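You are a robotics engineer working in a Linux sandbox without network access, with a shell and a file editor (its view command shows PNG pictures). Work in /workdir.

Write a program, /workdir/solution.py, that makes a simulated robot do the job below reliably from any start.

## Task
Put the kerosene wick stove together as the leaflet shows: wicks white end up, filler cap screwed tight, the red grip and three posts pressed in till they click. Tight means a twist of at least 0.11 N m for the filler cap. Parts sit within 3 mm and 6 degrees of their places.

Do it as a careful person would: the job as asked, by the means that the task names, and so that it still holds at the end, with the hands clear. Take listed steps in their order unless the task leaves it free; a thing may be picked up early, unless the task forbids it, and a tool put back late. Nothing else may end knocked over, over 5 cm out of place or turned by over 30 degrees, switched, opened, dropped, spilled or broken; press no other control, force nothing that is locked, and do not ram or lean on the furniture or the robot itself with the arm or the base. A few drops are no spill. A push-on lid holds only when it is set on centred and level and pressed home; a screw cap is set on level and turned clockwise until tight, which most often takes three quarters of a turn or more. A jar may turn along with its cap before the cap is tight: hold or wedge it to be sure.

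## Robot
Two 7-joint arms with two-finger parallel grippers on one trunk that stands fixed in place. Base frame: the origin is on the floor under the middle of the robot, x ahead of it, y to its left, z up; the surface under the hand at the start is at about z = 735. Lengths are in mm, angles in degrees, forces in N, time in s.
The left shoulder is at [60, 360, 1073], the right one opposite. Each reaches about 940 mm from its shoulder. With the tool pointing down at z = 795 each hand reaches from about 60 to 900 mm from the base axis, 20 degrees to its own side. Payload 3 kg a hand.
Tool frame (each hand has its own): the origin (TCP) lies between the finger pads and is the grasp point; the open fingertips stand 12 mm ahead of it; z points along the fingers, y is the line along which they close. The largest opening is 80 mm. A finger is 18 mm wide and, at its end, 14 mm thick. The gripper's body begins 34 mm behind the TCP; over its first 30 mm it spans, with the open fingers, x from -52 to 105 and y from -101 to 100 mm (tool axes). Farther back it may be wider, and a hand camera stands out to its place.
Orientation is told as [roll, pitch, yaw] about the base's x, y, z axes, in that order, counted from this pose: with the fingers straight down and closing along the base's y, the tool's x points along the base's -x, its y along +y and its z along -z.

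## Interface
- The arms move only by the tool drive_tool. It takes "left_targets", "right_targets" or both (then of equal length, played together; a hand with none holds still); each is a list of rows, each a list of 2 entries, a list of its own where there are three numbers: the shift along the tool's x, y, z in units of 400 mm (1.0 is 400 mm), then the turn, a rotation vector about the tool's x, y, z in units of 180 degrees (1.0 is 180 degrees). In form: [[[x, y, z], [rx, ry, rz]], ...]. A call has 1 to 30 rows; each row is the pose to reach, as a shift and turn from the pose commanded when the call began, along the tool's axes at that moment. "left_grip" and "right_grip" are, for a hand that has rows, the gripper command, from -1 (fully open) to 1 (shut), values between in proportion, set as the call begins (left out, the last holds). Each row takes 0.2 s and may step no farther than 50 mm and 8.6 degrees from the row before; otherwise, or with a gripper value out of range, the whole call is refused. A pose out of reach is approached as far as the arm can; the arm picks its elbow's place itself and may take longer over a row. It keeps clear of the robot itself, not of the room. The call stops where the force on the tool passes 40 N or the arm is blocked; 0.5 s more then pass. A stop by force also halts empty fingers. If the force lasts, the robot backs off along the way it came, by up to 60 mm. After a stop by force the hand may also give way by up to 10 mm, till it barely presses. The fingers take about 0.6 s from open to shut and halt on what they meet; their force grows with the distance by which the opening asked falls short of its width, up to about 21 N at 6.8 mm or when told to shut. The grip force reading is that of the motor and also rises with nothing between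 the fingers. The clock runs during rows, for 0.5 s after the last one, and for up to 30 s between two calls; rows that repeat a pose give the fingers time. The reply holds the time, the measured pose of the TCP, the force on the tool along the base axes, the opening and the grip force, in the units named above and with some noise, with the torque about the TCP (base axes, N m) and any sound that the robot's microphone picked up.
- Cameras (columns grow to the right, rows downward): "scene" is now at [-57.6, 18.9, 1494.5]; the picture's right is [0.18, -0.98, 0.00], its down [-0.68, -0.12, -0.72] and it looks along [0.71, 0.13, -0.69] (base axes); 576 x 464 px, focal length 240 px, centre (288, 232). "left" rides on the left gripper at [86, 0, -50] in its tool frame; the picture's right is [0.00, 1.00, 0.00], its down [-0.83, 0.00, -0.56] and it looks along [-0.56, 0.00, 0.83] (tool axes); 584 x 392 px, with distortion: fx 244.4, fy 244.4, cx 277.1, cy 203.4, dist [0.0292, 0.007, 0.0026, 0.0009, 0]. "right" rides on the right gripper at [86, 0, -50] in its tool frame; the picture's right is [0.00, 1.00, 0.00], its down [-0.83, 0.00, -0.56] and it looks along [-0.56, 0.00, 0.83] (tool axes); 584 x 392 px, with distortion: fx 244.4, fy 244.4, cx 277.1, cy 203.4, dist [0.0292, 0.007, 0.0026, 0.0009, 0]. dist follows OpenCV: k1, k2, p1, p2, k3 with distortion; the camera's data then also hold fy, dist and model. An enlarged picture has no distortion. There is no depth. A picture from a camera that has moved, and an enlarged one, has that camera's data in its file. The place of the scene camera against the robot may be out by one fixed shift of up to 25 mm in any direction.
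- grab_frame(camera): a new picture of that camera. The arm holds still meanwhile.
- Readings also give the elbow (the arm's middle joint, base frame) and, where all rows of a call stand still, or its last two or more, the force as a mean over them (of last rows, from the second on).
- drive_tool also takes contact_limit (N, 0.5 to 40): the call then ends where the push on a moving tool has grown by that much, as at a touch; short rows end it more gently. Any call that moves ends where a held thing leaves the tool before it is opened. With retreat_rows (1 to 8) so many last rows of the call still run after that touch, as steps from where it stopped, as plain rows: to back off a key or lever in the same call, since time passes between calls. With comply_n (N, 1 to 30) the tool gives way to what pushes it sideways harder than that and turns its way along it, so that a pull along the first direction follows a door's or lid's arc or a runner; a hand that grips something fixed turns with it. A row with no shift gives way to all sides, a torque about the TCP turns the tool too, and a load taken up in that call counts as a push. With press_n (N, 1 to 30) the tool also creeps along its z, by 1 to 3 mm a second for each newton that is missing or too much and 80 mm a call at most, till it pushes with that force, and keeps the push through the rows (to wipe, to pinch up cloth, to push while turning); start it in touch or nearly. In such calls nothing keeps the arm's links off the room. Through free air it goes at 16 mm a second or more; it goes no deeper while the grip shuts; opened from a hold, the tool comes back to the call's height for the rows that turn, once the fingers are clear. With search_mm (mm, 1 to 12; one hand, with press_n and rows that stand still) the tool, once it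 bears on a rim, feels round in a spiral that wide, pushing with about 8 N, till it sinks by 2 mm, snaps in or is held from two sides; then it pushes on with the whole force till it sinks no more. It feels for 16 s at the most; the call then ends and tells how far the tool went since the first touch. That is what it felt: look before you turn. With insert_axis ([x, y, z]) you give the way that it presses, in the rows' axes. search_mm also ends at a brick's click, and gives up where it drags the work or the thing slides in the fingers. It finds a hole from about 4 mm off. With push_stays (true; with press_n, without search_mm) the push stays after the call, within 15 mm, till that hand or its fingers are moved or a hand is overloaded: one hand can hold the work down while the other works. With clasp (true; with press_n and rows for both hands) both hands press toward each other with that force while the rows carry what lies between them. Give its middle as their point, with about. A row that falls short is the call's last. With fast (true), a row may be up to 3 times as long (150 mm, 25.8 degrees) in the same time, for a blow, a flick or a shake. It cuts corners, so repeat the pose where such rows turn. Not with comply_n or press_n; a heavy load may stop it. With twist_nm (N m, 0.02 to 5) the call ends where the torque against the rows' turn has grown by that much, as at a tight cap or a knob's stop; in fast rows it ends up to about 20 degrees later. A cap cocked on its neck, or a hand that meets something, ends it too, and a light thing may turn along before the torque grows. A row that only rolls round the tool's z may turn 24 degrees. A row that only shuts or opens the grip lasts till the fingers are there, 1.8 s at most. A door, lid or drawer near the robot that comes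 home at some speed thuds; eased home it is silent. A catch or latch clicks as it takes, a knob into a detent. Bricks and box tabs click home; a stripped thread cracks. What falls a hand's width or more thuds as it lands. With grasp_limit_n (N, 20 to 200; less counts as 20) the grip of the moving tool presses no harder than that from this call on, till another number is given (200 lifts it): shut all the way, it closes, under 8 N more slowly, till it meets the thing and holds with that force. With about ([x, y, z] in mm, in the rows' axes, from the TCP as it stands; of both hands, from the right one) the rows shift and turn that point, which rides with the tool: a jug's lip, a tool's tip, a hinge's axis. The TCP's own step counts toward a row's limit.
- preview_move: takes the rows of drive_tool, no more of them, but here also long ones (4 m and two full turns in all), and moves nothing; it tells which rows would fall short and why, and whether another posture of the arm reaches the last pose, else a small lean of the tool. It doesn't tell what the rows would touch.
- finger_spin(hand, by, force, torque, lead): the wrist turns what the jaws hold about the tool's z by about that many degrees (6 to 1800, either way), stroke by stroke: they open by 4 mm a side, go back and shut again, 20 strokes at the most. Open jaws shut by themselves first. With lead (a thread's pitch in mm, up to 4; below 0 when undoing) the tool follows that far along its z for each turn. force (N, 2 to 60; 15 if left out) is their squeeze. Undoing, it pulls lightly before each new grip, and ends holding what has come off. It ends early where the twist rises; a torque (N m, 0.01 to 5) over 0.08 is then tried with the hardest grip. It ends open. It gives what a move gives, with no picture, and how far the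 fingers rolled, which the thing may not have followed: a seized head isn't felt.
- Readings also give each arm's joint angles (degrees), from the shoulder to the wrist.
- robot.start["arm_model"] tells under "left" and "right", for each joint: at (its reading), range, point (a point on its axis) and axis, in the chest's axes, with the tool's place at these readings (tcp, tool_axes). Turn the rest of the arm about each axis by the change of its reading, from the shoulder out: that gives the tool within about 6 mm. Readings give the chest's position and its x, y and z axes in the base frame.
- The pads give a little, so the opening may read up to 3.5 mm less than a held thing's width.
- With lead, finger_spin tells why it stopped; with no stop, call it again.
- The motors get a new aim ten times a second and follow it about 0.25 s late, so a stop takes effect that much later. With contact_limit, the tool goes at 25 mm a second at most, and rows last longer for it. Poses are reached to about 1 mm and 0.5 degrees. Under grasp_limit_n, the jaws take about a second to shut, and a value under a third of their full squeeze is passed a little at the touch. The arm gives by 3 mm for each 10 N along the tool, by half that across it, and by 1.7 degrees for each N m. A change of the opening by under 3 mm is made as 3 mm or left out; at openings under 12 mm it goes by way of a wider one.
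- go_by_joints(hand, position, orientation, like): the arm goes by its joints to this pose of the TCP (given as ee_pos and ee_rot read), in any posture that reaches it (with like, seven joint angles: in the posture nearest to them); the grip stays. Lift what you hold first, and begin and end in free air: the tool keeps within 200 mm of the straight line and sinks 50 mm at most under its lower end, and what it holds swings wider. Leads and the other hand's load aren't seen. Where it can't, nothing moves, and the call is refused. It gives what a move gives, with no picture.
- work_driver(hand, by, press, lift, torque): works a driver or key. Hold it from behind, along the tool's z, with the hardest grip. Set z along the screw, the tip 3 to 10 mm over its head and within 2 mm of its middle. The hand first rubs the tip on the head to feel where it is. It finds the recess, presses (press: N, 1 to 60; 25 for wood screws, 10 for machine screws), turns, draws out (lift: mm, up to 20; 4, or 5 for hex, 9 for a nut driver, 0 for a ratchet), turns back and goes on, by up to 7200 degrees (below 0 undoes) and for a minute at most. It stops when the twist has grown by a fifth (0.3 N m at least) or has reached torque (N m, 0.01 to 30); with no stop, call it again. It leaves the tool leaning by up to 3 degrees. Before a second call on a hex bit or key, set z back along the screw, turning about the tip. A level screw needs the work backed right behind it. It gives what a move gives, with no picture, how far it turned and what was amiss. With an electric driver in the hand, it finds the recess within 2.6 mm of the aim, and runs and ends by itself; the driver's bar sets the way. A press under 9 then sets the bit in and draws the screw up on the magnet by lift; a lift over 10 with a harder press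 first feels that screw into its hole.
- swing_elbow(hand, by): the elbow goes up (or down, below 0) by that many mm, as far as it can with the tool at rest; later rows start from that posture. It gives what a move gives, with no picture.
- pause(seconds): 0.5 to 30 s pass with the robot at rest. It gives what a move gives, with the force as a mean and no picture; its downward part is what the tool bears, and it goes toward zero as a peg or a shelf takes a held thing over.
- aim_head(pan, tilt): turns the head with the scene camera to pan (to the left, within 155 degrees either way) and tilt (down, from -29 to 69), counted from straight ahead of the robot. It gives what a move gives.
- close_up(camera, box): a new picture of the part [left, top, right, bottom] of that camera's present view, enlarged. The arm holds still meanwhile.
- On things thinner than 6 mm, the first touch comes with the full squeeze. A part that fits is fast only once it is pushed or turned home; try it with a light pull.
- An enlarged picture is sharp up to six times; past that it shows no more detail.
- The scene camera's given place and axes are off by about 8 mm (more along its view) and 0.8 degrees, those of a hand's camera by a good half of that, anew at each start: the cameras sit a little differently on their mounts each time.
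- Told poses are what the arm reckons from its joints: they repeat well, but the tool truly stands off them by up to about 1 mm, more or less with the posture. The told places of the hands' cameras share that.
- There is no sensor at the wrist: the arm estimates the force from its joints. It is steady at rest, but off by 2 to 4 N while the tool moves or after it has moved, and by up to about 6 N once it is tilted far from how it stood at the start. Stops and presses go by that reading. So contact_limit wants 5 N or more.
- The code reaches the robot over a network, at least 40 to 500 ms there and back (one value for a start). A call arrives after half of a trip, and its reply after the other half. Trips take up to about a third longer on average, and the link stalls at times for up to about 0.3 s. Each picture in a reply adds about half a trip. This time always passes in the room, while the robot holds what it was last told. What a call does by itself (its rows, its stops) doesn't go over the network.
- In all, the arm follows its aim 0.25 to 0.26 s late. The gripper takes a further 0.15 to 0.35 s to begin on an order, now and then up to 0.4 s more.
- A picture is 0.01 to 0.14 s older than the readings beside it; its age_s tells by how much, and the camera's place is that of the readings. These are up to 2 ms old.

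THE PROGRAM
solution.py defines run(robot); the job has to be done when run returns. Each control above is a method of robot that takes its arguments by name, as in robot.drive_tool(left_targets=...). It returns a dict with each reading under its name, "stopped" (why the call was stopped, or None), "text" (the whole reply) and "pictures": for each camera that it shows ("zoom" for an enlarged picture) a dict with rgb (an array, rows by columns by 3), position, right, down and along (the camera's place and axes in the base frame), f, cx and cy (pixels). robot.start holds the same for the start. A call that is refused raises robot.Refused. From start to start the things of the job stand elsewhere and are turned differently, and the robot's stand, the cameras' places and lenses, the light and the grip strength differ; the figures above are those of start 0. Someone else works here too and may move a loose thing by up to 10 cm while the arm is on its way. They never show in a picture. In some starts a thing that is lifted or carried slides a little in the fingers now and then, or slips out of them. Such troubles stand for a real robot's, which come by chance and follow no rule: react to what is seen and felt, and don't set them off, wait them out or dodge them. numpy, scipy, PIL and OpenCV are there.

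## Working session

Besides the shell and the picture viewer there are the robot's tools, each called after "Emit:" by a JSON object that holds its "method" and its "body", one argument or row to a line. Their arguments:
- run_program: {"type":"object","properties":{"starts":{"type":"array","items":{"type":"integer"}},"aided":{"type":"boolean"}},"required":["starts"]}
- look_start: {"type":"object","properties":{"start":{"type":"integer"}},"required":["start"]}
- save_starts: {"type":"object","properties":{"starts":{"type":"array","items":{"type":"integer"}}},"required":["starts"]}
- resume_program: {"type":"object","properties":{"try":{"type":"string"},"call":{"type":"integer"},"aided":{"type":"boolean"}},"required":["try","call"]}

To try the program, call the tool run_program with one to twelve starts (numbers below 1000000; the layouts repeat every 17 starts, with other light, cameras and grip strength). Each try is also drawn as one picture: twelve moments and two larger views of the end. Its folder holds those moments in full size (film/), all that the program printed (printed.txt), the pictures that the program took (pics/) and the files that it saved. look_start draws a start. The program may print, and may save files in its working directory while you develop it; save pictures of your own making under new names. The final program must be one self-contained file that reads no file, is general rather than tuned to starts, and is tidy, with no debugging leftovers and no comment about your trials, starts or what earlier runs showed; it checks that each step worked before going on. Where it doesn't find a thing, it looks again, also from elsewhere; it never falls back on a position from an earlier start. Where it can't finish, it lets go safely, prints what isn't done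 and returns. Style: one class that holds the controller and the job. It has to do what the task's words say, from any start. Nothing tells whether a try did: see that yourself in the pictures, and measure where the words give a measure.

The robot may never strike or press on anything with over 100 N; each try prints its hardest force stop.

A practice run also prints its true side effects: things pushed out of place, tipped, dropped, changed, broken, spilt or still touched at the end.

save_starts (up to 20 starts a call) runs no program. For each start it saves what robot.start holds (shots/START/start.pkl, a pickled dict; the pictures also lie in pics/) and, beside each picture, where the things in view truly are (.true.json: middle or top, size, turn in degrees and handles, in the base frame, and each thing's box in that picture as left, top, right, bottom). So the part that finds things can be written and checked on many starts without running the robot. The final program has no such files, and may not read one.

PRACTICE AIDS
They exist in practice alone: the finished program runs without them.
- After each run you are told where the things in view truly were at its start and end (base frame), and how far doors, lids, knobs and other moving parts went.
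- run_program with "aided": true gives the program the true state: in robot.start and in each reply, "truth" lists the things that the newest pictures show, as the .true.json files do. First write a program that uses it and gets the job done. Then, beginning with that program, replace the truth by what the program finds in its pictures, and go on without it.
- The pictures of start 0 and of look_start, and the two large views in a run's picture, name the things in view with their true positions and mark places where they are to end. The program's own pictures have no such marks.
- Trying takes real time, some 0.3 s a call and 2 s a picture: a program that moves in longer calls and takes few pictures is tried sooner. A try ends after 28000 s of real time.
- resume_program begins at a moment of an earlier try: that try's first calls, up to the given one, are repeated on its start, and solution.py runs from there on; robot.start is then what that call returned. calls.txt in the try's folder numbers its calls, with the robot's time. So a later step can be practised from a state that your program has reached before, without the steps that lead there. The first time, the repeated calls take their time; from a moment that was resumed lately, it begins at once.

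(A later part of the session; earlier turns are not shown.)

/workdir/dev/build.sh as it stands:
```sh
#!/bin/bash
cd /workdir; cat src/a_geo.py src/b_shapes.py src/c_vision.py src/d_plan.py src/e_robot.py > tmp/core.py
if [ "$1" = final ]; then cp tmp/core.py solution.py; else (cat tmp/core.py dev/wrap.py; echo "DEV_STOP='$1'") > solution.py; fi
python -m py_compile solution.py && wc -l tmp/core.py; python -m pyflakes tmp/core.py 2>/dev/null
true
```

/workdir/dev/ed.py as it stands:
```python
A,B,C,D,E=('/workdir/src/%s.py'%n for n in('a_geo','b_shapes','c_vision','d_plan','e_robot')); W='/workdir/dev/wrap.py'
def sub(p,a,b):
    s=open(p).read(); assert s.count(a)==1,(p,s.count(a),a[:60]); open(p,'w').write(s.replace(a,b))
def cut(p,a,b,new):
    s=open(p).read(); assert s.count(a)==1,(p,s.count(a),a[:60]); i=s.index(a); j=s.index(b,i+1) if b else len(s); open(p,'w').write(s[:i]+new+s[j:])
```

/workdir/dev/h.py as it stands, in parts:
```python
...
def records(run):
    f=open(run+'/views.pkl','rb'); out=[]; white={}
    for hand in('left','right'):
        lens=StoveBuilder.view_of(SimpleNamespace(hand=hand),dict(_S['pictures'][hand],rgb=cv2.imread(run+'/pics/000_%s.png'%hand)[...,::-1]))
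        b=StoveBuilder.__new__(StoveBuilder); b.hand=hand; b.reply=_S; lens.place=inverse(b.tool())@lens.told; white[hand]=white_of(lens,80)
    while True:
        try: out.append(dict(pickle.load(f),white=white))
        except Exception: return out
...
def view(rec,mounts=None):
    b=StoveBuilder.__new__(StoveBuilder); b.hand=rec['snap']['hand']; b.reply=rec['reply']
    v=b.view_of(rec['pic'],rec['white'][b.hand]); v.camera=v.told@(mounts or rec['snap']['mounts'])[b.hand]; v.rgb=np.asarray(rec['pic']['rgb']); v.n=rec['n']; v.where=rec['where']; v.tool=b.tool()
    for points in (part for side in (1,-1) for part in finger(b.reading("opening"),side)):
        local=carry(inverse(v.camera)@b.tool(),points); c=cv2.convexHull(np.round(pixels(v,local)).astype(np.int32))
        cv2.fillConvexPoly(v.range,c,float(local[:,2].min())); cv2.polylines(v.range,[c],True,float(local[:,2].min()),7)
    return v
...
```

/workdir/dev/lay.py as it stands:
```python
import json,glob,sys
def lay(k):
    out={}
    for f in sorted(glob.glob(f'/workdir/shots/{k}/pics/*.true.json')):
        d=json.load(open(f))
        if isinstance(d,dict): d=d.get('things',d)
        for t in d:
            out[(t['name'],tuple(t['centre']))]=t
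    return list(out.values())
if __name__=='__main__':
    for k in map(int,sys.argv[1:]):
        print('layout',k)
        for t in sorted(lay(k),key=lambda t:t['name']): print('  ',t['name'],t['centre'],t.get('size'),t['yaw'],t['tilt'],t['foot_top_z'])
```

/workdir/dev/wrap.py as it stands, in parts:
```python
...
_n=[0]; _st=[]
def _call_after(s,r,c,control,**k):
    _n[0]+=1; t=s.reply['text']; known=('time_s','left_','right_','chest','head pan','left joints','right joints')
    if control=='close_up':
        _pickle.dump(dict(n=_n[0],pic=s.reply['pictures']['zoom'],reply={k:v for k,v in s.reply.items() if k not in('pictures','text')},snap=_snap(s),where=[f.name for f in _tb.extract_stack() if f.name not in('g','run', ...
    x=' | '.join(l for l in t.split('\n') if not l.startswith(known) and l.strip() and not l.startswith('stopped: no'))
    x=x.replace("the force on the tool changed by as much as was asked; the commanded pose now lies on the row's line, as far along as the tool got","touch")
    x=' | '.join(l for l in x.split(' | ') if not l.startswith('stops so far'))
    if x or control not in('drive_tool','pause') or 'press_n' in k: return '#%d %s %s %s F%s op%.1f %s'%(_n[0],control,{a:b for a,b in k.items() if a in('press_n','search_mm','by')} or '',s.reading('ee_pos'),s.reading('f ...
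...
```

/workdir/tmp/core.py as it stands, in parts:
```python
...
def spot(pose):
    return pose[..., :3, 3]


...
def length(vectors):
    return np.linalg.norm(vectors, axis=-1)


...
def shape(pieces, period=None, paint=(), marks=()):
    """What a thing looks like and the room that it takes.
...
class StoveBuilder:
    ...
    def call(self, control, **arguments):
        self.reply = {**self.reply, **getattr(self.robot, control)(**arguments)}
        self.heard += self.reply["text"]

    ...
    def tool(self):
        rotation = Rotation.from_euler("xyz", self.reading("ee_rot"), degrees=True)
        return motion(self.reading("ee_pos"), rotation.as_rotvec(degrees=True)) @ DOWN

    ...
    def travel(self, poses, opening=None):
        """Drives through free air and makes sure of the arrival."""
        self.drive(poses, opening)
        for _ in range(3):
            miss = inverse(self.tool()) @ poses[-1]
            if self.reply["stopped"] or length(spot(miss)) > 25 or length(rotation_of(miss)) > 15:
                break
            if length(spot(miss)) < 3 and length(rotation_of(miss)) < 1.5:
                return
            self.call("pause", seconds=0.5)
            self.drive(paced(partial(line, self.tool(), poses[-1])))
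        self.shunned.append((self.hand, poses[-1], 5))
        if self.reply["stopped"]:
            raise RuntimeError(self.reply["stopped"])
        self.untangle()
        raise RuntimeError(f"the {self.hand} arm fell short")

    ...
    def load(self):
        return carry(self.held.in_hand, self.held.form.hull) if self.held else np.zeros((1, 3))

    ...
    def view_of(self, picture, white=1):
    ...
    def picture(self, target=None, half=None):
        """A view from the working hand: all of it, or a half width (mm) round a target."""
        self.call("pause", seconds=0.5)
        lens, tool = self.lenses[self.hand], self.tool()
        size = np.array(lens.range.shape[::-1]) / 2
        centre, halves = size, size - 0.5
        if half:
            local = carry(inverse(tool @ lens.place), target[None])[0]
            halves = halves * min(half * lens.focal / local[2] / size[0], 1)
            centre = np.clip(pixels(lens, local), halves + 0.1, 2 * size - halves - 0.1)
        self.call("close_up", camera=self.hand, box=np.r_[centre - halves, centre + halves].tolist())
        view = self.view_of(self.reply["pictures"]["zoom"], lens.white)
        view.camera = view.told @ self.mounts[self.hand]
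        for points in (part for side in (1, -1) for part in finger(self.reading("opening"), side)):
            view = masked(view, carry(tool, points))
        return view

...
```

```bash
cd /workdir && cat > dev/j2.py <<'EOF'
from h import *
for run in sys.argv[1:]:
    L={'left':[],'right':[]}
    for r in records('runs/'+run):
        if r['n']<0: continue
        v=view(r); L[v.hand].append((r,v))
    for h,l in L.items():
        if len(l)<10: continue
        R=np.array([v.tool[:3,:3] for r,v in l]); d=np.array([spot(v.told)-spot(v.tool) for r,v in l])
        for name,Amat in (('tool',R),('tool+base',np.concatenate([R,np.tile(np.eye(3),(len(l),1,1))],2))):
            x=np.linalg.lstsq(Amat.reshape(-1,Amat.shape[2]),d.ravel(),rcond=None)[0]; e=d-Amat@x
            print(run,h,len(l),name,x,'rms',e.std(0),'max',length(e).max().round(2))
        if h=='left' and run==sys.argv[1]:
            for (r,v),ee in list(zip(l,e))[20:50]: print(r['n'],spot(v.tool),r['reply']['left_ee_rot'],ee,r['where'][-2])
EOF
python dev/j2.py 021_start25 021_start36 021_start40
```

```text
021_start25 left 79 tool [ 86.47   0.21 -51.14] rms [0.34 0.3  0.25] max 1.48
021_start25 left 79 tool+base [ 86.2   -0.04 -50.46  -0.31   0.7    0.62] rms [0.2  0.2  0.24] max 0.69
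120 [828.1  39.8 881.3] [0.0, -14.8, -23.6] [ 0.21  0.01 -0.28] approach
129 [828.3  40.2 879.1] [0.0, -15.2, -24.0] [ 0.3  -0.18  0.19] leave
132 [721.7 360.8 808.7] [0.0, 0.3, 37.4] [-0.44 -0.08  0.07] approach
137 [702.6 115.6 848.2] [-0.1, -0.1, 12.7] [-0.    0.22 -0.23] put
141 [702.4 115.3 863.9] [0.1, 0.7, 13.0] [-0.43 -0.03 -0.23] leave
144 [701.7 116.1 869.6] [0.0, -0.1, -57.1] [0.11 0.17 0.17] approach
153 [701.1 116.  866.2] [0.8, 0.0, -63.3] [ 0.01 -0.17  0.23] leave
156 [665.6 -40.3 815.2] [0.1, -0.1, -2.5] [-0.18 -0.04 -0.03] approach
161 [752.8 114.5 873.8] [0.0, 0.2, 8.3] [-0.17 -0.35  0.12] put
165 [751.3 114.6 875.4] [0.0, 0.5, 7.8] [ 0.17  0.07 -0.03] leave
168 [ 677.4 -151.5  830.1] [0.2, -19.9, -43.1] [ 0.08  0.44 -0.32] approach
174 [769.6  83.6 878. ] [0.2, -19.7, -22.3] [0.11 0.05 0.03] put
178 [770.   82.7 878.3] [0.0, -20.5, -22.7] [-0.09  0.16 -0.19] leave
181 [735.6 -88.6 830.1] [-0.2, -25.0, -37.7] [-0.19  0.18 -0.22] approach
186 [806.2 145.6 877.6] [0.3, -25.4, -18.2] [-0.06 -0.09 -0.13] put
190 [807.2 145.4 878.8] [-0.1, -24.6, -18.1] [-0.14 -0.32 -0.12] leave
193 [740.9 -29.9 829.9] [-0.2, -30.2, 9.8] [0.26 0.46 0.13] approach
199 [771.9 145.8 876.4] [0.3, -30.2, 21.3] [-0.04 -0.04  0.13] put
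203 [771.3 145.2 878. ] [-0.4, -29.3, 21.6] [0.38 0.17 0.16] leave
206 [ 729.4 -133.9  829.9] [0.0, -24.9, -34.6] [ 0.28 -0.03  0.31] approach
212 [806.7  82.6 878. ] [0.3, -25.1, -19.0] [-0.25 -0.4  -0.15] put
216 [806.4  82.5 878.1] [0.1, -24.7, -18.4] [-0.13 -0.26  0.06] leave
236 [689.9  35.9 826.1] [0.1, -20.5, 35.1] [ 0.15 -0.11  0.11] approach
242 [825.2 113.5 875.6] [0.3, -20.1, -36.8] [-0.2  -0.04 -0.48] put
248 [825.3 112.2 876.9] [0.1, -21.1, -37.2] [-0.09 -0.   -0.16] leave
251 [855.7 330.1 859.6] [0.0, -15.1, 0.5] [0.07 0.18 0.32] approach
256 [789.1 114.4 931.2] [0.3, -15.1, -14.4] [0.13 0.13 0.22] put
260 [788.2 113.9 907.6] [-0.2, -15.4, -14.8] [-0.02 -0.09  0.33] leave
311 [718.3 285.  818.5] [0.1, -10.1, -10.6] [-0.05 -0.02  0.02] approach
316 [785.3 116.8 929.4] [0.4, -10.0, -17.8] [-0.1   0.24 -0.54] put
021_start25 right 34 tool [ 86.43  -0.01 -50.29] rms [0.28 0.23 0.34] max 1.58
021_start25 right 34 tool+base [ 86.19  -0.01 -50.31  -0.31  -0.56  -0.12] rms [0.23 0.2  0.32] max 1.08
021_start36 left 73 tool [ 85.81   0.12 -50.61] rms [0.24 0.34 0.26] max 1.37
021_start36 left 73 tool+base [ 86.07  -0.06 -50.33   0.54  -0.07   0.34] rms [0.18 0.26 0.25] max 1.05
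021_start36 right 35 tool [ 86.12   0.18 -50.24] rms [0.19 0.28 0.21] max 0.88
021_start36 right 35 tool+base [ 86.17  -0.05 -50.68  -0.15   0.36  -0.44] rms [0.17 0.21 0.2 ] max 0.68
021_start40 left 81 tool [ 85.93   0.12 -50.87] rms [0.23 0.31 0.2 ] max 1.4
021_start40 left 81 tool+base [ 86.22  -0.03 -50.37   0.57   0.09   0.57] rms [0.18 0.2  0.19] max 0.74
021_start40 right 46 tool [ 86.09   0.17 -50.23] rms [0.19 0.28 0.18] max 1.1
021_start40 right 46 tool+base [ 86.14   0.02 -50.18  -0.31   0.29   0.03] rms [0.17 0.26 0.18] max 1.0
```

```bash
cd /workdir && cat > tmp/e3.py <<'EOF'
import sys; sys.path.insert(0,'dev')
from ed import *
sub(E,'''        self.call("pause", seconds=0.5)
        lens, tool = self.lenses[self.hand], self.tool()
''','''        lens, tool = self.lenses[self.hand], self.tool()
''')
sub(E,'''        view.camera = view.told @ self.mounts[self.hand]
        for points''','''        view.told[:3, 3] = spot(tool @ lens.place)
        view.camera = view.told @ self.mounts[self.hand]
        for points''')
sub('/workdir/dev/h.py','''v=b.view_of(rec['pic'],rec['white'][b.hand]); ''','''v=b.view_of(rec['pic'],rec['white'][b.hand]); v.told[:3,3]=spot(b.tool()@rec['place'][b.hand]) if rec['new'] else v.told[:3,3]; ''')
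sub('/workdir/dev/h.py','''out.append(dict(pickle.load(f),white=white))''','''out.append({'place':None,**pickle.load(f),'white':white}); out[-1]['new']=out[-1]['place'] is not None''')
sub(W,'''dict(n=_n[0],pic=''','''dict(n=_n[0],place={h:l.place for h,l in s.lenses.items()},pic=''')
EOF
python tmp/e3.py && dev/build.sh "" && cat > dev/sum.sh <<'EOF'
#!/bin/bash
for d in /workdir/runs/$1_*; do echo "== $(basename $d)"; grep "!!\|lose\|preview\|ASIDE\|search_mm\|END\|out of reach\|go_by\|Traceback\|thud\|crack" $d/log.txt | sed 's/grasp\[.*\] t\([0-9]*\) pick/t\1 pick/; s/call #[0-9]* drive_tool//; s/RuntimeError//; s/  */ /g' | cut -c1-${2:-190} | uniq | head -${3:-40}; done
EOF
chmod +x dev/sum.sh; du -sh runs; df -h /workdir | tail -1
```

```text
1599 tmp/core.py
2.6G	runs
/dev/vda        252G  4.0G   78G   5% /
```

Emit:
{"method": "run_program", "body": {
  "starts": [37,39,41,77,28,63]
}}

```text
start 37: the program ran to its end; ended at 854 s after 366 calls; force stops 0; side effects: none; picture: runs/024_start37/film.png
truly, at the start (base frame, mm): wick tube middle [549.0, -47.0, 741.0], turned -90.0 degrees; wick tube middle [706.0, 9.0, 770.0], turned 127.0 degrees; wick tube middle [652.0, -27.0, 770.0], turned -85.0 degrees; wick tube middle [658.0, 6.0, 770.0], turned -90.0 degrees; wick tube middle [570.0, 91.0, 758.0], turned -31.0 degrees; wick tube middle [633.0, -241.0, 770.0], turned -167.0 degrees; narrow pierced sleeve middle [757.0, 380.0, 789.0], turned -90.0 degrees; wide pierced sleeve middle [792.0, -214.0, 792.0], turned -94.0 degrees; burner drum middle [792.0, -25.0, 801.0], turned -90.0 degrees; flame spreader middle [649.0, 384.0, 760.0], turned 169.0 degrees; pan support middle [701.0, 550.0, 757.0], turned 69.0 degrees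; filler cap middle [612.0, 274.0, 756.0], turned 55.0 degrees; wick raiser grip middle [594.0, 173.0, 757.0], turned -25.0 degrees; stove post middle [677.0, -75.0, 814.0], turned -90.0 degrees; stove post middle [677.0, -120.0, 814.0], turned -90.0 degrees; stove post middle [677.0, -165.0, 814.0], turned -90.0 degrees
truly, at the end (base frame, mm): wick tube middle [738.0, 176.0, 820.0], turned 39.0 degrees; wick tube middle [756.0, 146.0, 820.0], turned 142.0 degrees; wick tube middle [738.0, 113.0, 820.0], turned -73.0 degrees; wick tube middle [701.0, 175.0, 820.0], turned -73.0 degrees; wick tube middle [702.0, 113.0, 820.0], turned -25.0 degrees; narrow pierced sleeve middle [720.0, 145.0, 839.0], turned -109.0 degrees; wide pierced sleeve middle [721.0, 145.0, 842.0], turned -68.0 degrees; burner drum middle [721.0, 144.0, 851.0], turned -82.0 degrees; flame spreader middle [719.0, 145.0, 886.0], turned 149.0 degrees; pan support middle [721.0, 145.0, 929.0], turned 31.0 degrees; filler cap middle [633.0, 143.0, 807.0], turned 44.0 degrees; wick raiser grip middle [765.0, 70.0, 811.0], turned -47.0 degrees; stove post middle [677.0, 216.0, 864.0], turned -79.0 degrees; stove post middle [804.0, 146.0, 864.0], turned -68.0 degrees; stove post middle [680.0, 71.0, 864.0], turned -68.0 degrees
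The stove is put together.

start 39: the program ran to its end; ended at 1063 s after 437 calls; force stops 0; side effects: none; picture: runs/024_start39/film.png
truly, at the start (base frame, mm): wick tube middle [705.0, -112.0, 770.0], turned -85.0 degrees; wick tube middle [550.0, 23.0, 741.0], turned -93.0 degrees; wick tube middle [680.0, -38.0, 770.0], turned 160.0 degrees; wick tube middle [607.0, 35.0, 770.0], turned -42.0 degrees; wick tube middle [619.0, -298.0, 770.0], turned -116.0 degrees; wick tube middle [731.0, -173.0, 770.0], turned -169.0 degrees; narrow pierced sleeve middle [757.0, 330.0, 789.0], turned -90.0 degrees; wide pierced sleeve middle [776.0, -298.0, 792.0], turned 47.0 degrees; burner drum middle [792.0, -75.0, 801.0], turned -90.0 degrees; flame spreader middle [627.0, 290.0, 760.0], turned -90.0 degrees; pan support middle [700.0, 474.0, 757.0], turned -175.0 degrees; filler cap middle [631.0, 202.0, 756.0], turned -180.0 degrees; wick raiser grip middle [604.0, 74.0, 757.0], turned 65.0 degrees; stove post middle [677.0, -125.0, 814.0], turned -90.0 degrees; stove post middle [677.0, -170.0, 814.0], turned -90.0 degrees; stove post middle [677.0, -215.0, 814.0], turned -90.0 degrees
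truly, at the end (base frame, mm): wick tube middle [697.0, 177.0, 820.0], turned -67.0 degrees; wick tube middle [697.0, 115.0, 820.0], turned -135.0 degrees; wick tube middle [679.0, 147.0, 820.0], turned 173.0 degrees; wick tube middle [734.0, 177.0, 820.0], turned -25.0 degrees; wick tube middle [751.0, 145.0, 820.0], turned -137.0 degrees; narrow pierced sleeve middle [715.0, 146.0, 839.0], turned -108.0 degrees; wide pierced sleeve middle [715.0, 146.0, 842.0], turned 79.0 degrees; burner drum middle [715.0, 147.0, 851.0], turned -81.0 degrees; flame spreader middle [715.0, 147.0, 886.0], turned -104.0 degrees; pan support middle [715.0, 146.0, 929.0], turned 149.0 degrees; filler cap middle [628.0, 147.0, 807.0], turned 178.0 degrees; wick raiser grip middle [757.0, 70.0, 811.0], turned -9.0 degrees; stove post middle [799.0, 144.0, 864.0], turned -65.0 degrees; stove post middle [672.0, 74.0, 864.0], turned -81.0 degrees; stove post middle [674.0, 219.0, 864.0], turned -100.0 degrees
The stove is put together.

start 41: the program ran to its end; ended at 926 s after 420 calls; force stops 0; side effects: none; picture: runs/024_start41/film.png
truly, at the start (base frame, mm): wick tube middle [599.0, 27.0, 741.0], turned -95.0 degrees; wick tube middle [739.0, -33.0, 770.0], turned 98.0 degrees; wick tube middle [744.0, 0.0, 770.0], turned -116.0 degrees; wick tube middle [599.0, -89.0, 741.0], turned 91.0 degrees; wick tube middle [712.0, -198.0, 770.0], turned 81.0 degrees; wick tube middle [618.0, -213.0, 758.0], turned -58.0 degrees; narrow pierced sleeve middle [807.0, 380.0, 789.0], turned -90.0 degrees; wide pierced sleeve middle [839.0, -219.0, 792.0], turned 117.0 degrees; burner drum middle [842.0, -25.0, 801.0], turned -90.0 degrees; flame spreader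 middle [701.0, 396.0, 760.0], turned 67.0 degrees; pan support middle [784.0, 556.0, 757.0], turned -99.0 degrees; filler cap middle [664.0, 218.0, 756.0], turned -134.0 degrees; wick raiser grip middle [657.0, 272.0, 757.0], turned -99.0 degrees; stove post middle [727.0, -75.0, 814.0], turned -90.0 degrees; stove post middle [727.0, -120.0, 814.0], turned -90.0 degrees; stove post middle [727.0, -165.0, 814.0], turned -90.0 degrees
truly, at the end (base frame, mm): wick tube middle [703.0, 153.0, 820.0], turned 13.0 degrees; wick tube middle [776.0, 156.0, 820.0], turned 81.0 degrees; wick tube middle [757.0, 187.0, 820.0], turned -103.0 degrees; wick tube middle [721.0, 185.0, 820.0], turned 142.0 degrees; wick tube middle [722.0, 122.0, 820.0], turned 91.0 degrees; wick tube middle [758.0, 124.0, 820.0], turned -30.0 degrees; narrow pierced sleeve middle [740.0, 155.0, 839.0], turned -121.0 degrees; wide pierced sleeve middle [740.0, 155.0, 842.0], turned 159.0 degrees; burner drum middle [739.0, 155.0, 851.0], turned -72.0 degrees; flame spreader middle [740.0, 155.0, 886.0], turned 43.0 degrees; pan support middle [741.0, 155.0, 929.0], turned -89.0 degrees; filler cap middle [653.0, 152.0, 807.0], turned -138.0 degrees; wick raiser grip middle [786.0, 80.0, 811.0], turned -91.0 degrees; stove post middle [824.0, 157.0, 864.0], turned -68.0 degrees; stove post middle [696.0, 226.0, 864.0], turned -110.0 degrees; stove post middle [700.0, 80.0, 864.0], turned -69.0 degrees
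The stove is put together.

start 77: the program ran to its end; ended at 1008 s after 425 calls; force stops 0; side effects: none; picture: runs/024_start77/film.png
truly, at the start (base frame, mm): wick tube middle [660.0, -82.0, 770.0], turned -149.0 degrees; wick tube middle [549.0, -51.0, 741.0], turned -89.0 degrees; wick tube middle [694.0, -95.0, 770.0], turned -98.0 degrees; wick tube middle [566.0, -126.0, 758.0], turned -54.0 degrees; wick tube middle [578.0, -274.0, 770.0], turned -87.0 degrees; wick tube middle [585.0, -216.0, 770.0], turned -91.0 degrees; narrow pierced sleeve middle [757.0, 280.0, 789.0], turned -90.0 degrees; wide pierced sleeve middle [784.0, -306.0, 792.0], turned 147.0 degrees; burner drum middle [792.0, -125.0, 801.0], turned -90.0 degrees; flame spreader middle [625.0, 224.0, 760.0], turned 4.0 degrees; pan support middle [683.0, 425.0, 757.0], turned -75.0 degrees; filler cap middle [627.0, 130.0, 756.0], turned -90.0 degrees; wick raiser grip middle [636.0, -2.0, 757.0], turned -42.0 degrees; stove post middle [677.0, -175.0, 814.0], turned -90.0 degrees; stove post middle [677.0, -220.0, 814.0], turned -90.0 degrees; stove post middle [677.0, -265.0, 814.0], turned -90.0 degrees
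truly, at the end (base frame, mm): wick tube middle [673.0, 104.0, 820.0], turned -118.0 degrees; wick tube middle [709.0, 41.0, 820.0], turned -144.0 degrees; wick tube middle [727.0, 72.0, 820.0], turned -48.0 degrees; wick tube middle [709.0, 104.0, 820.0], turned -31.0 degrees; narrow pierced sleeve middle [692.0, 73.0, 839.0], turned -108.0 degrees; wide pierced sleeve middle [692.0, 73.0, 842.0], turned 180.0 degrees; burner drum middle [690.0, 72.0, 851.0], turned -76.0 degrees; flame spreader middle [692.0, 74.0, 886.0], turned -3.0 degrees; pan support middle [692.0, 73.0, 929.0], turned -90.0 degrees; filler cap middle [604.0, 73.0, 807.0], turned -86.0 degrees; wick raiser grip middle [734.0, -3.0, 811.0], turned -37.0 degrees; stove post middle [649.0, 0.0, 864.0], turned -76.0 degrees; stove post middle [775.0, 72.0, 864.0], turned -55.0 degrees; stove post middle [650.0, 146.0, 864.0], turned -57.0 degrees
The stove is put together.

start 28: the program ran to its end; ended at 831 s after 388 calls; force stops 0; side effects: none; picture: runs/024_start28/film.png
truly, at the start (base frame, mm): wick tube middle [660.0, -38.0, 770.0], turned 168.0 degrees; wick tube middle [604.0, 29.0, 770.0], turned -159.0 degrees; wick tube middle [686.0, -88.0, 770.0], turned -93.0 degrees; wick tube middle [584.0, -10.0, 770.0], turned 8.0 degrees; wick tube middle [635.0, -160.0, 770.0], turned -156.0 degrees; wick tube middle [677.0, -255.0, 770.0], turned -155.0 degrees; narrow pierced sleeve middle [757.0, 330.0, 789.0], turned -90.0 degrees; wide pierced sleeve middle [879.0, -289.0, 790.0], turned -10.0 degrees; burner drum middle [792.0, -75.0, 801.0], turned -90.0 degrees; flame spreader middle [658.0, 325.0, 760.0], turned -173.0 degrees; pan support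 middle [638.0, 481.0, 757.0], turned -79.0 degrees; filler cap middle [627.0, 180.0, 756.0], turned -90.0 degrees; wick raiser grip middle [583.0, 195.0, 757.0], turned 134.0 degrees; stove post middle [677.0, -125.0, 814.0], turned -90.0 degrees; stove post middle [677.0, -170.0, 814.0], turned -90.0 degrees; stove post middle [677.0, -215.0, 814.0], turned -90.0 degrees
truly, at the end (base frame, mm): wick tube middle [718.0, 77.0, 820.0], turned 176.0 degrees; wick tube middle [682.0, 77.0, 820.0], turned -153.0 degrees; wick tube middle [737.0, 108.0, 820.0], turned -92.0 degrees; wick tube middle [719.0, 140.0, 820.0], turned 22.0 degrees; wick tube middle [683.0, 140.0, 820.0], turned -130.0 degrees; wick tube middle [665.0, 108.0, 820.0], turned -127.0 degrees; narrow pierced sleeve middle [701.0, 109.0, 839.0], turned -110.0 degrees; wide pierced sleeve middle [700.0, 108.0, 842.0], turned 57.0 degrees; burner drum middle [701.0, 108.0, 851.0], turned -74.0 degrees; flame spreader middle [701.0, 109.0, 886.0], turned -178.0 degrees; pan support middle [702.0, 108.0, 929.0], turned -90.0 degrees; filler cap middle [614.0, 109.0, 807.0], turned -49.0 degrees; wick raiser grip middle [744.0, 33.0, 811.0], turned 127.0 degrees; stove post middle [659.0, 36.0, 864.0], turned -79.0 degrees; stove post middle [785.0, 108.0, 864.0], turned -68.0 degrees; stove post middle [659.0, 181.0, 864.0], turned -63.0 degrees
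The stove is put together.

start 63: the program ran to its end; ended at 1010 s after 403 calls; force stops 0; side effects: none; picture: runs/024_start63/film.png
truly, at the start (base frame, mm): wick tube middle [664.0, -41.0, 770.0], turned -139.0 degrees; wick tube middle [549.0, -36.0, 741.0], turned -89.0 degrees; wick tube middle [548.0, 26.0, 741.0], turned -91.0 degrees; wick tube middle [682.0, -14.0, 770.0], turned -2.0 degrees; wick tube middle [739.0, -173.0, 770.0], turned 55.0 degrees; wick tube middle [701.0, -196.0, 770.0], turned -15.0 degrees; narrow pierced sleeve middle [732.0, 412.0, 789.0], turned 23.0 degrees; wide pierced sleeve middle [827.0, -271.0, 789.0], turned 70.0 degrees; burner drum middle [792.0, -25.0, 801.0], turned -90.0 degrees; flame spreader middle [612.0, 365.0, 760.0], turned -162.0 degrees; pan support middle [634.0, 561.0, 757.0], turned -89.0 degrees; filler cap middle [611.0, 231.0, 756.0], turned -179.0 degrees; wick raiser grip middle [560.0, 103.0, 747.0], turned 82.0 degrees; stove post middle [677.0, -75.0, 814.0], turned -90.0 degrees; stove post middle [677.0, -120.0, 814.0], turned -90.0 degrees; stove post middle [677.0, -165.0, 814.0], turned -90.0 degrees
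truly, at the end (base frame, mm): wick tube middle [744.0, 158.0, 820.0], turned 178.0 degrees; wick tube middle [722.0, 186.0, 820.0], turned -61.0 degrees; wick tube middle [672.0, 149.0, 820.0], turned -2.0 degrees; wick tube middle [686.0, 182.0, 820.0], turned 68.0 degrees; wick tube middle [730.0, 125.0, 820.0], turned -44.0 degrees; wick tube middle [694.0, 120.0, 820.0], turned 170.0 degrees; narrow pierced sleeve middle [707.0, 154.0, 839.0], turned 5.0 degrees; wide pierced sleeve middle [708.0, 154.0, 842.0], turned 134.0 degrees; burner drum middle [708.0, 153.0, 851.0], turned -83.0 degrees; flame spreader middle [708.0, 155.0, 886.0], turned 178.0 degrees; pan support middle [709.0, 153.0, 929.0], turned -83.0 degrees; filler cap middle [622.0, 143.0, 807.0], turned -175.0 degrees; wick raiser grip middle [760.0, 84.0, 811.0], turned -83.0 degrees; stove post middle [657.0, 220.0, 864.0], turned -71.0 degrees; stove post middle [791.0, 164.0, 864.0], turned -64.0 degrees; stove post middle [675.0, 76.0, 864.0], turned -76.0 degrees
The stove is put together.
```

```bash
cd /workdir && dev/sum.sh 024
```

```text
== 024_start28
 151 82 checked #76 left filler cap cost2.4 t0 pick[626 179 763|t0@87 r10 s517] put[620 240 763|t0@-50 r7 s496] ASIDE
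 612 114 lose spreader [657.5 325.0 747.0|t0@106]
 612 114 !! refit ("the spreader isn't where it was expected")
 731 119 {'press_n': 8, 'search_mm': 4} [782.8 107.6 907.2] F[-1. 0.9 0. ] op13.3 the left tool went since the first touch: [-1.0, -1.2, -16.0] | stopped in row 8 (left hand): it sank and be
 831 125 END [] real 1265 mem 369
== 024_start37
 505 102 checked #197 left drum cost1.6 t15 pick[728 -31 838|t15@-85 r-13 s658] put[785 268 838|t15@-60 r-11 s614] ASIDE
 854 121 END [] real 1182 mem 336
== 024_start39
 158 78 checked #76 left filler cap cost2.4 t0 pick[631 202 763|t0@134 r25 s515] put[620 365 763|t0@-20 r24 s483] ASIDE
 524 117 checked #208 right post cost0.8 t0 pick[677 -125 856|t0@133 r-33 s572] put[610 -270 856|t0@20 r-34 s469] ASIDE
 623 128 {'press_n': 8, 'search_mm': 4} [691. 179.2 837. ] F[ 1.5 0.9 11. ] op10.5 the right tool went since the first touch: [0.2, -0.6, -0.8]
 628 152 checked #239 right post cost1.0 t0 pick[677 -170 856|t0@104 r72 s558] put[605 60 856|t0@150 r67 s600] ASIDE
 700 174 checked #254 left drum cost3.6 t20 pick[781 -12 843|t20@10 r85 s672] put[818 330 843|t20@30 r80 s618] ASIDE
 731 179 checked #267 right wick cost2.1 t0 pick[731 -173 775|t0@4 r3 s616] put[665 -10 775|t0@80 r5 s618] ASIDE
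 1063 201 END [] real 1554 mem 336
== 024_start41
 153 78 checked #76 left filler cap cost2.3 t0 pick[664 219 763|t0@54 r2 s542] put[665 330 763|t0@-50 r-2 s528] ASIDE
 387 94 lose wick [720.0 184.4 797.0|t0@-51]
 387 94 !! refit ("the wick isn't where it was expected")
 459 102 lose wick [702.0 152.8 797.0|t0@-56]
 459 102 !! refit ("the wick isn't where it was expected")
 560 115 checked #225 left drum cost8.6 t30 pick[782 -49 854|t30@-67 r2 s673] put[849 261 854|t30@-40 r8 s634] ASIDE
 566 116 lose drum [841.6 -24.7 747.0|t0@-178]
 566 116 !! refit ("the drum isn't where it was expected")
 639 123 lose narrow sleeve [806.9 379.1 835.8|t0@-175]
 639 123 !! travel ('the narrow sleeve slipped out of the fingers')
 926 140 END [] real 1362 mem 335
== 024_start63
 253 135 checked #109 right red grip cost26.1 t60 pick[552 104 755|t30@-7 r-103 s554] put[607 289 765|t60@10 r86 s687] ASIDE
 1010 185 END [] real 1393 mem 377
== 024_start77
 158 76 checked #76 left filler cap cost2.2 t0 pick[627 129 763|t0@109 r47 s534] put[620 300 763|t0@0 r51 s486] ASIDE
 177 83 checked #88 left red grip cost7.0 t0 pick[636 -3 765|t0@80 r-43 s601] put[595 165 765|t0@-110 r-45 s492] ASIDE
 441 96 {'press_n': 8, 'search_mm': 4} [707.9 113.6 845.4] F[-3.6 0.2 8.6] op10.5 the left tool went since the first touch: [0.5, 3.8, -3.5]
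 441 96 !! put ("the wick doesn't go down")
 478 102 {'press_n': 8, 'search_mm': 4} [656.1 32.6 837.6] F[-1.4 0.7 -3.1] op10.5 the left tool went since the first touch: [-4.4, -5.1, -7.5] | stopped in row 8 (left hand): it sank and be
 478 102 !! put ("the wick doesn't go down")
 506 108 lose wick [705.9 100.8 797.0|t0@28]
 506 108 !! refit ("the wick isn't where it was expected")
 1008 150 END [] real 1492 mem 341
```

```bash
cd /workdir && ls && wc -l src/*.py && ls runs | tail -15 && cat dev/build.sh && cat dev/sum.sh
```

```text
__pycache__
dev
pics
runs
shots
solution.py
src
start0
tmp
  117 src/a_geo.py
  153 src/b_shapes.py
  388 src/c_vision.py
  240 src/d_plan.py
  701 src/e_robot.py
 1599 total
020_start29
021_start18
021_start25
021_start34
021_start36
021_start40
021_start46
022_start34
023_start25
024_start28
024_start37
024_start39
024_start41
024_start63
024_start77
#!/bin/bash
cd /workdir; cat src/a_geo.py src/b_shapes.py src/c_vision.py src/d_plan.py src/e_robot.py > tmp/core.py
if [ "$1" = final ]; then cp tmp/core.py solution.py; else (cat tmp/core.py dev/wrap.py; echo "DEV_STOP='$1'") > solution.py; fi
python -m py_compile solution.py && wc -l tmp/core.py; python -m pyflakes tmp/core.py 2>/dev/null
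true
#!/bin/bash
for d in /workdir/runs/$1_*; do echo "== $(basename $d)"; grep "!!\|lose\|preview\|ASIDE\|search_mm\|END\|out of reach\|go_by\|Traceback\|thud\|crack" $d/log.txt | sed 's/grasp\[.*\] t\([0-9]*\) pick/t\1 pick/; s/call #[0-9]* drive_tool//; s/RuntimeError//; s/  */ /g' | cut -c1-${2:-190} | uniq | head -${3:-40}; done
```

```bash
cd /workdir && cat src/a_geo.py src/b_shapes.py
```

```text
"""Puts the kerosene wick stove together with two arms and their hand cameras.

The cameras are calibrated on the tank and the racks, and the parts are found by matching their
edges in many pictures. Grasps and paths are checked against a height map of all that was found.

Lengths are in mm and angles in degrees. A pose is a 4 x 4 matrix, or a stack of them. A part's
own frame lies in the middle of its underside, with z pointing up when the part is in its place.
"""
from contextlib import suppress
from functools import cache, partial
from types import SimpleNamespace

import cv2
import numpy as np
from scipy.linalg import block_diag
from scipy.spatial.distance import cdist
from scipy.spatial.transform import Rotation

X, Y, Z = np.eye(3)


# ---------------------------------------------------------------------------------- poses

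def motion(offset=(0, 0, 0), rotation=(0, 0, 0)):
    """The poses with these offsets and rotation vectors."""
    offset, rotation = np.asarray(offset, float), np.asarray(rotation, float)
    matrices = Rotation.from_rotvec(np.radians(rotation).reshape(-1, 3)).as_matrix()
    pose = np.tile(np.eye(4), np.broadcast_shapes(offset.shape, rotation.shape)[:-1] + (1, 1))
    pose[..., :3, :3] = matrices.reshape(rotation.shape + (3,))
    pose[..., :3, 3] = offset
    return pose


def turn(axis, angles):
    return motion(rotation=np.multiply.outer(angles, axis))


def rise(heights):
    return motion(np.multiply.outer(heights, Z))


def inverse(pose):
    return np.linalg.inv(pose)


def spot(pose):
    return pose[..., :3, 3]


def axis_of(pose):
    return pose[..., :3, 2]


def rotation_of(pose):
    return np.degrees(Rotation.from_matrix(pose[..., :3, :3]).as_rotvec())


def carry(pose, points):
    """Points given in the frame of a pose, told in the frame that the pose is given in."""
    return points @ np.swapaxes(pose[..., :3, :3], -1, -2) + pose[..., None, :3, 3]


def length(vectors):
    return np.linalg.norm(vectors, axis=-1)


def unit(vectors):
    return vectors / np.maximum(length(vectors), 1e-9)[..., None]


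def angle(a, b):
    return np.degrees(np.arccos(np.clip(np.sum(unit(a) * unit(b), -1), -1, 1)))


def swing(a, b):
    """The shortest rotation vector that turns the direction a into b."""
    return unit(np.cross(a, b)) * angle(a, b)[..., None]


def bearing(vectors):
    return np.degrees(np.arctan2(vectors[..., 1], vectors[..., 0]))


def polar(radius, angles, z=0.0):
    a = np.radians(angles)
    return np.stack(np.broadcast_arrays(radius * np.cos(a), radius * np.sin(a), z), -1)


def wrap(angles):
    return (angles + 180) % 360 - 180


def ramp(values, zero, one):
    return np.clip((values - zero) / (one - zero), 0, 1)


def grid(*ranges):
    return np.stack(np.meshgrid(*ranges, indexing="ij"), -1).reshape(-1, len(ranges))


def spread(low, high, step):
    return np.linspace(low, high, int(np.ceil((high - low) / step)) + 1)


def box(low, high, step=2.0):
    """Points on the faces of a box."""
    points = grid(*(spread(a, b, step) for a, b in zip(low, high)))
    return points[(np.isclose(points, low) | np.isclose(points, high)).any(1)]


def apart(points, distance, count):
    """Indices of the first so many points that keep a distance from each other."""
    left, chosen = np.arange(len(points)), []
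    while len(left) and len(chosen) < count:
        chosen.append(left[0])
        left = left[length(points[left] - points[left[0]]) > distance]
    return np.array(chosen, int)


# --------------------------------------------------------------------------------- shapes

def piece(edges, skin, tubes=()):
    """Points on the edges that show, points on the surface, and the tubes that hide things.

    An edge point is a row of: its centre, its radius, the way out from the centre (zero on a
    tube's side, where that depends on the eye) and its face (1 up, -1 down, 0 a side, 2 a hole).
    A tube is a row of: the middle of its underside, its height, its radius and that of its bore.
    """
    return SimpleNamespace(edges=np.reshape(edges, (-1, 7)).astype(np.float32), skin=skin,
                           tubes=np.reshape(tubes, (-1, 6)))


def tube(radius, low, high, edges="", bore=0.0, at=0 * Z):
    """An upright cylinder. Edges that show: t(op), b(ottom), s(ides), h(ole in the top)."""
    rows = []
    for mark, r, z, face in (("t", radius, high, 1), ("b", radius, low, -1), ("h", bore, high, 2)):
        if mark in edges:
            ways = polar(1, np.linspace(0, 360, int(min(10 + r, 56)), endpoint=False))
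            rows += [[*(at + z * Z), r, *way[:2], face] for way in ways]
    if "s" in edges:
        heights = np.linspace(low, high, int(np.clip((high - low) / 4, 2, min(radius, 14))) + 2)[1:-1]
        rows += [[*(at + z * Z), r, 0, 0, 0] for r in (radius, -radius) for z in heights]
    rings = [(radius, z) for z in spread(low, high, 2)]
    rings += [(r, z) for r in spread(bore, radius, 1.5) for z in (low, high)]
    skin = np.vstack([at + polar(r, spread(0, 360, 100 / max(r, 1)), z) for r, z in rings])
    return piece(rows, skin, [*(at + low * Z), high - low, radius, bore])


def slab(low, high, top, step=None, yaw=0):
    """A flat top between two corners. With a step, its edges show."""
    pose, rows = turn(Z, yaw), []
    for x, y, _ in box((*low, 0), (*high, 0), step) if step else ():
        way = np.isclose((x, y), high) * 1.0 - np.isclose((x, y), low)
        if np.isclose(length(way), 1):
            rows.append([*pose[:3, :3] @ (x, y, top), 0, *pose[:2, :2] @ way, 1])
    return piece(rows, carry(pose, box((*low, top), (*high, top))))


def shifted(whole, offset):
    return piece(whole.edges + np.r_[offset, 0, 0, 0, 0], whole.skin + offset,
                 whole.tubes + np.r_[offset, 0, 0, 0])


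def shape(pieces, period=None, paint=(), marks=()):
    """What a thing looks like and the room that it takes.

    It looks the same again after a turn by the period, or after any turn if there is none. Its
    paint gives the colours that show at some points, or heights along its axis. Its marks are
    faint edges that tell its ends apart.
    """
    form = SimpleNamespace(**{key: np.vstack([getattr(p, key) for p in pieces])
                              for key in ("edges", "skin", "tubes")})
    form.period = period
    form.paint = {colour: places if np.ndim(places) > 1 else np.outer(places, Z)
                  for colour, places in dict(paint).items()}
    form.marks = marks and shape(marks)
    form.height, form.radius = form.skin[:, 2].max(), length(form.skin[:, :2]).max()
    cells = np.round(form.skin / np.clip(form.radius / 4, 3, 8))
    form.hull = form.skin[np.unique(cells, axis=0, return_index=True)[1]]
    return form


def joined(whole, part, seat):
    """The shape of a whole with a part on it. What lies deep in the part's bore is too dark to see."""
    radii, heights = length(whole.edges[:, :2]) + np.abs(whole.edges[:, 3]), whole.edges[:, 2] - seat[2]
    dark = (radii < part.tubes[0, 5]) & (heights > -5) & (heights < part.height - 30)
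    return shape([piece(whole.edges[~dark], whole.skin, whole.tubes), shifted(part, seat)], period=360)


def make(kind, pose, form=None):
    return SimpleNamespace(kind=kind, form=form or SHAPES[kind], pose=pose, searches=0, fast=False,
                           jammed=False)


def middle(thing):
    return spot(thing.pose @ rise(thing.form.height / 2))


def skin_of(things):
    return np.vstack([np.zeros((0, 3))] + [carry(thing.pose, thing.form.skin) for thing in things])


def among(thing, things):
    return any(thing is other for other in things)


def is_upright(thing):
    return angle(axis_of(thing.pose), Z) < 5


def gap_between(a, b):
    return cdist(carry(a.pose, a.form.hull), carry(b.pose, b.form.hull)).min()


def overlap(a, b):
    """Whether much of one thing would lie inside the other."""
    x, y, z = carry(inverse(b.pose) @ a.pose, a.form.hull).T
    tubes = b.form.tubes.T[..., None]
    radii = np.hypot(x - tubes[0], y - tubes[1])
    inside = (radii < tubes[4]) & (radii >= tubes[5]) & (z > tubes[2]) & (z < tubes[2] + tubes[3])
    return inside.any(0).mean() > 0.08


TABLE, BOARD = 735.0, 747.0
THIRDS, SIXTHS = np.arange(0, 360, 120), np.arange(0, 360, 60)
NECK, SPINDLE = polar(87, 180), polar(87, -60)
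SHAPES = {
    "tank": shape(
        [tube(106, 0, 42), tube(98, 42, 49), tube(20.4, 49, 64, "t"),
         tube(46.7, 49, 58.8, "h", 45.3), tube(59.8, 49, 60, "th", 57.8),
         tube(9.4, 49, 62.2, "th", 7.8, NECK), tube(6.7, 49, 53.8, "t", at=SPINDLE),
         tube(2.5, 53, 66, at=SPINDLE)]
        + [tube(9, 49, 70, "th", 7.5, at) for at in polar(36, SIXTHS)]
        + [tube(10.8, 49, 68, "th", 9, at) for at in polar(84, THIRDS)], period=360),
    "neck": shape([tube(9.4, 0, 13.2)]),
    "racks": shape(
        [slab((-35, -125), (-5, 125), 15, 8), slab((33, -125), (67, 5), 24, 8)]
        + [tube(6.8, 14, 15, "t", at=at) for at in grid([-20], range(-105, 106, 42), [0])]
        + [tube(15, 0, 14.5, at=at) for at in grid([-20], range(-105, 106, 21), [0])]
        + [tube(17, 0, 23.5, at=at) for at in grid([50], range(-105, 0, 45), [0])],
        period=360),
    "wick": shape([tube(5.8, 0, 36, "bst"), tube(5.4, 36, 44, "s"), tube(4.6, 44, 45.6, "t")],
                  paint={"brass": (6, 14, 22), "white": (42, 45)}),
    "filler cap": shape([tube(14.5, 0, 16.8, "bst")], paint={"brass": (3, 9, 15)}),
    "red grip": shape([tube(11.9, 0, 18.8, "bst")], marks=[tube(12, 13.3, 18.8, "b")],
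                      paint={"red": polar(10.7, range(0, 360, 15), (1.2, 17.6) * 12)}),
    "narrow sleeve": shape([tube(25.8, 0, 84, "bsth", 22.8)]),
    "wide sleeve": shape([tube(51.5, 0, 90, "bsth", 49.1)]),
    "drum": shape([tube(65.5, 0, 108, "bsth", 62)]),
    "spreader": shape([tube(21, 0, 6), tube(28.8, 6, 9.5, "t"), tube(7.6, 9.5, 27, "st")],
                      paint={"grey": (2, 9, 20)}),
    "post": shape([tube(7, 0, 12, "bs"), tube(7, 12, 70), tube(7, 70, 120.8, "st"),
                   tube(4, 120.8, 130, "s"), tube(2, 130, 134)], paint={"grey": (95, 110, 125)}),
    "pan support": shape(
        [tube(85.6, 0.5, 3.5, "th", 79.4)]
        + [tube(11.5, 0, 8, "th", 4.7, at) for at in polar(84, THIRDS)]
        + [slab((35, -3), (94, 3), 22.5, 6, yaw) for yaw in THIRDS + 60],
        period=120, paint={"grey": polar(82.5, range(15, 360, 30), 3)}),
    # The board, with the leaflet behind it and the tub beside it.
    "bench": shape([slab((-170, -440), (170, 440), 0), slab((180, -190), (300, 260), 320),
                    slab((-110, 470), (300, 750), 160)]),
}
RACKS = np.array([-120.0, -250, 0])  # in the board's frame

# Where the parts belong in the tank's frame, in the order of the leaflet's steps.
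SEATS = {
    "red grip": [SPINDLE + 54 * Z], "filler cap": [NECK + 56 * Z], "wick": polar(36, SIXTHS, 50),
    "narrow sleeve": [50 * Z], "wide sleeve": [50 * Z], "drum": [50 * Z], "spreader": [126 * Z],
    "post": polar(84, THIRDS, 50), "pan support": [171 * Z],
}
```

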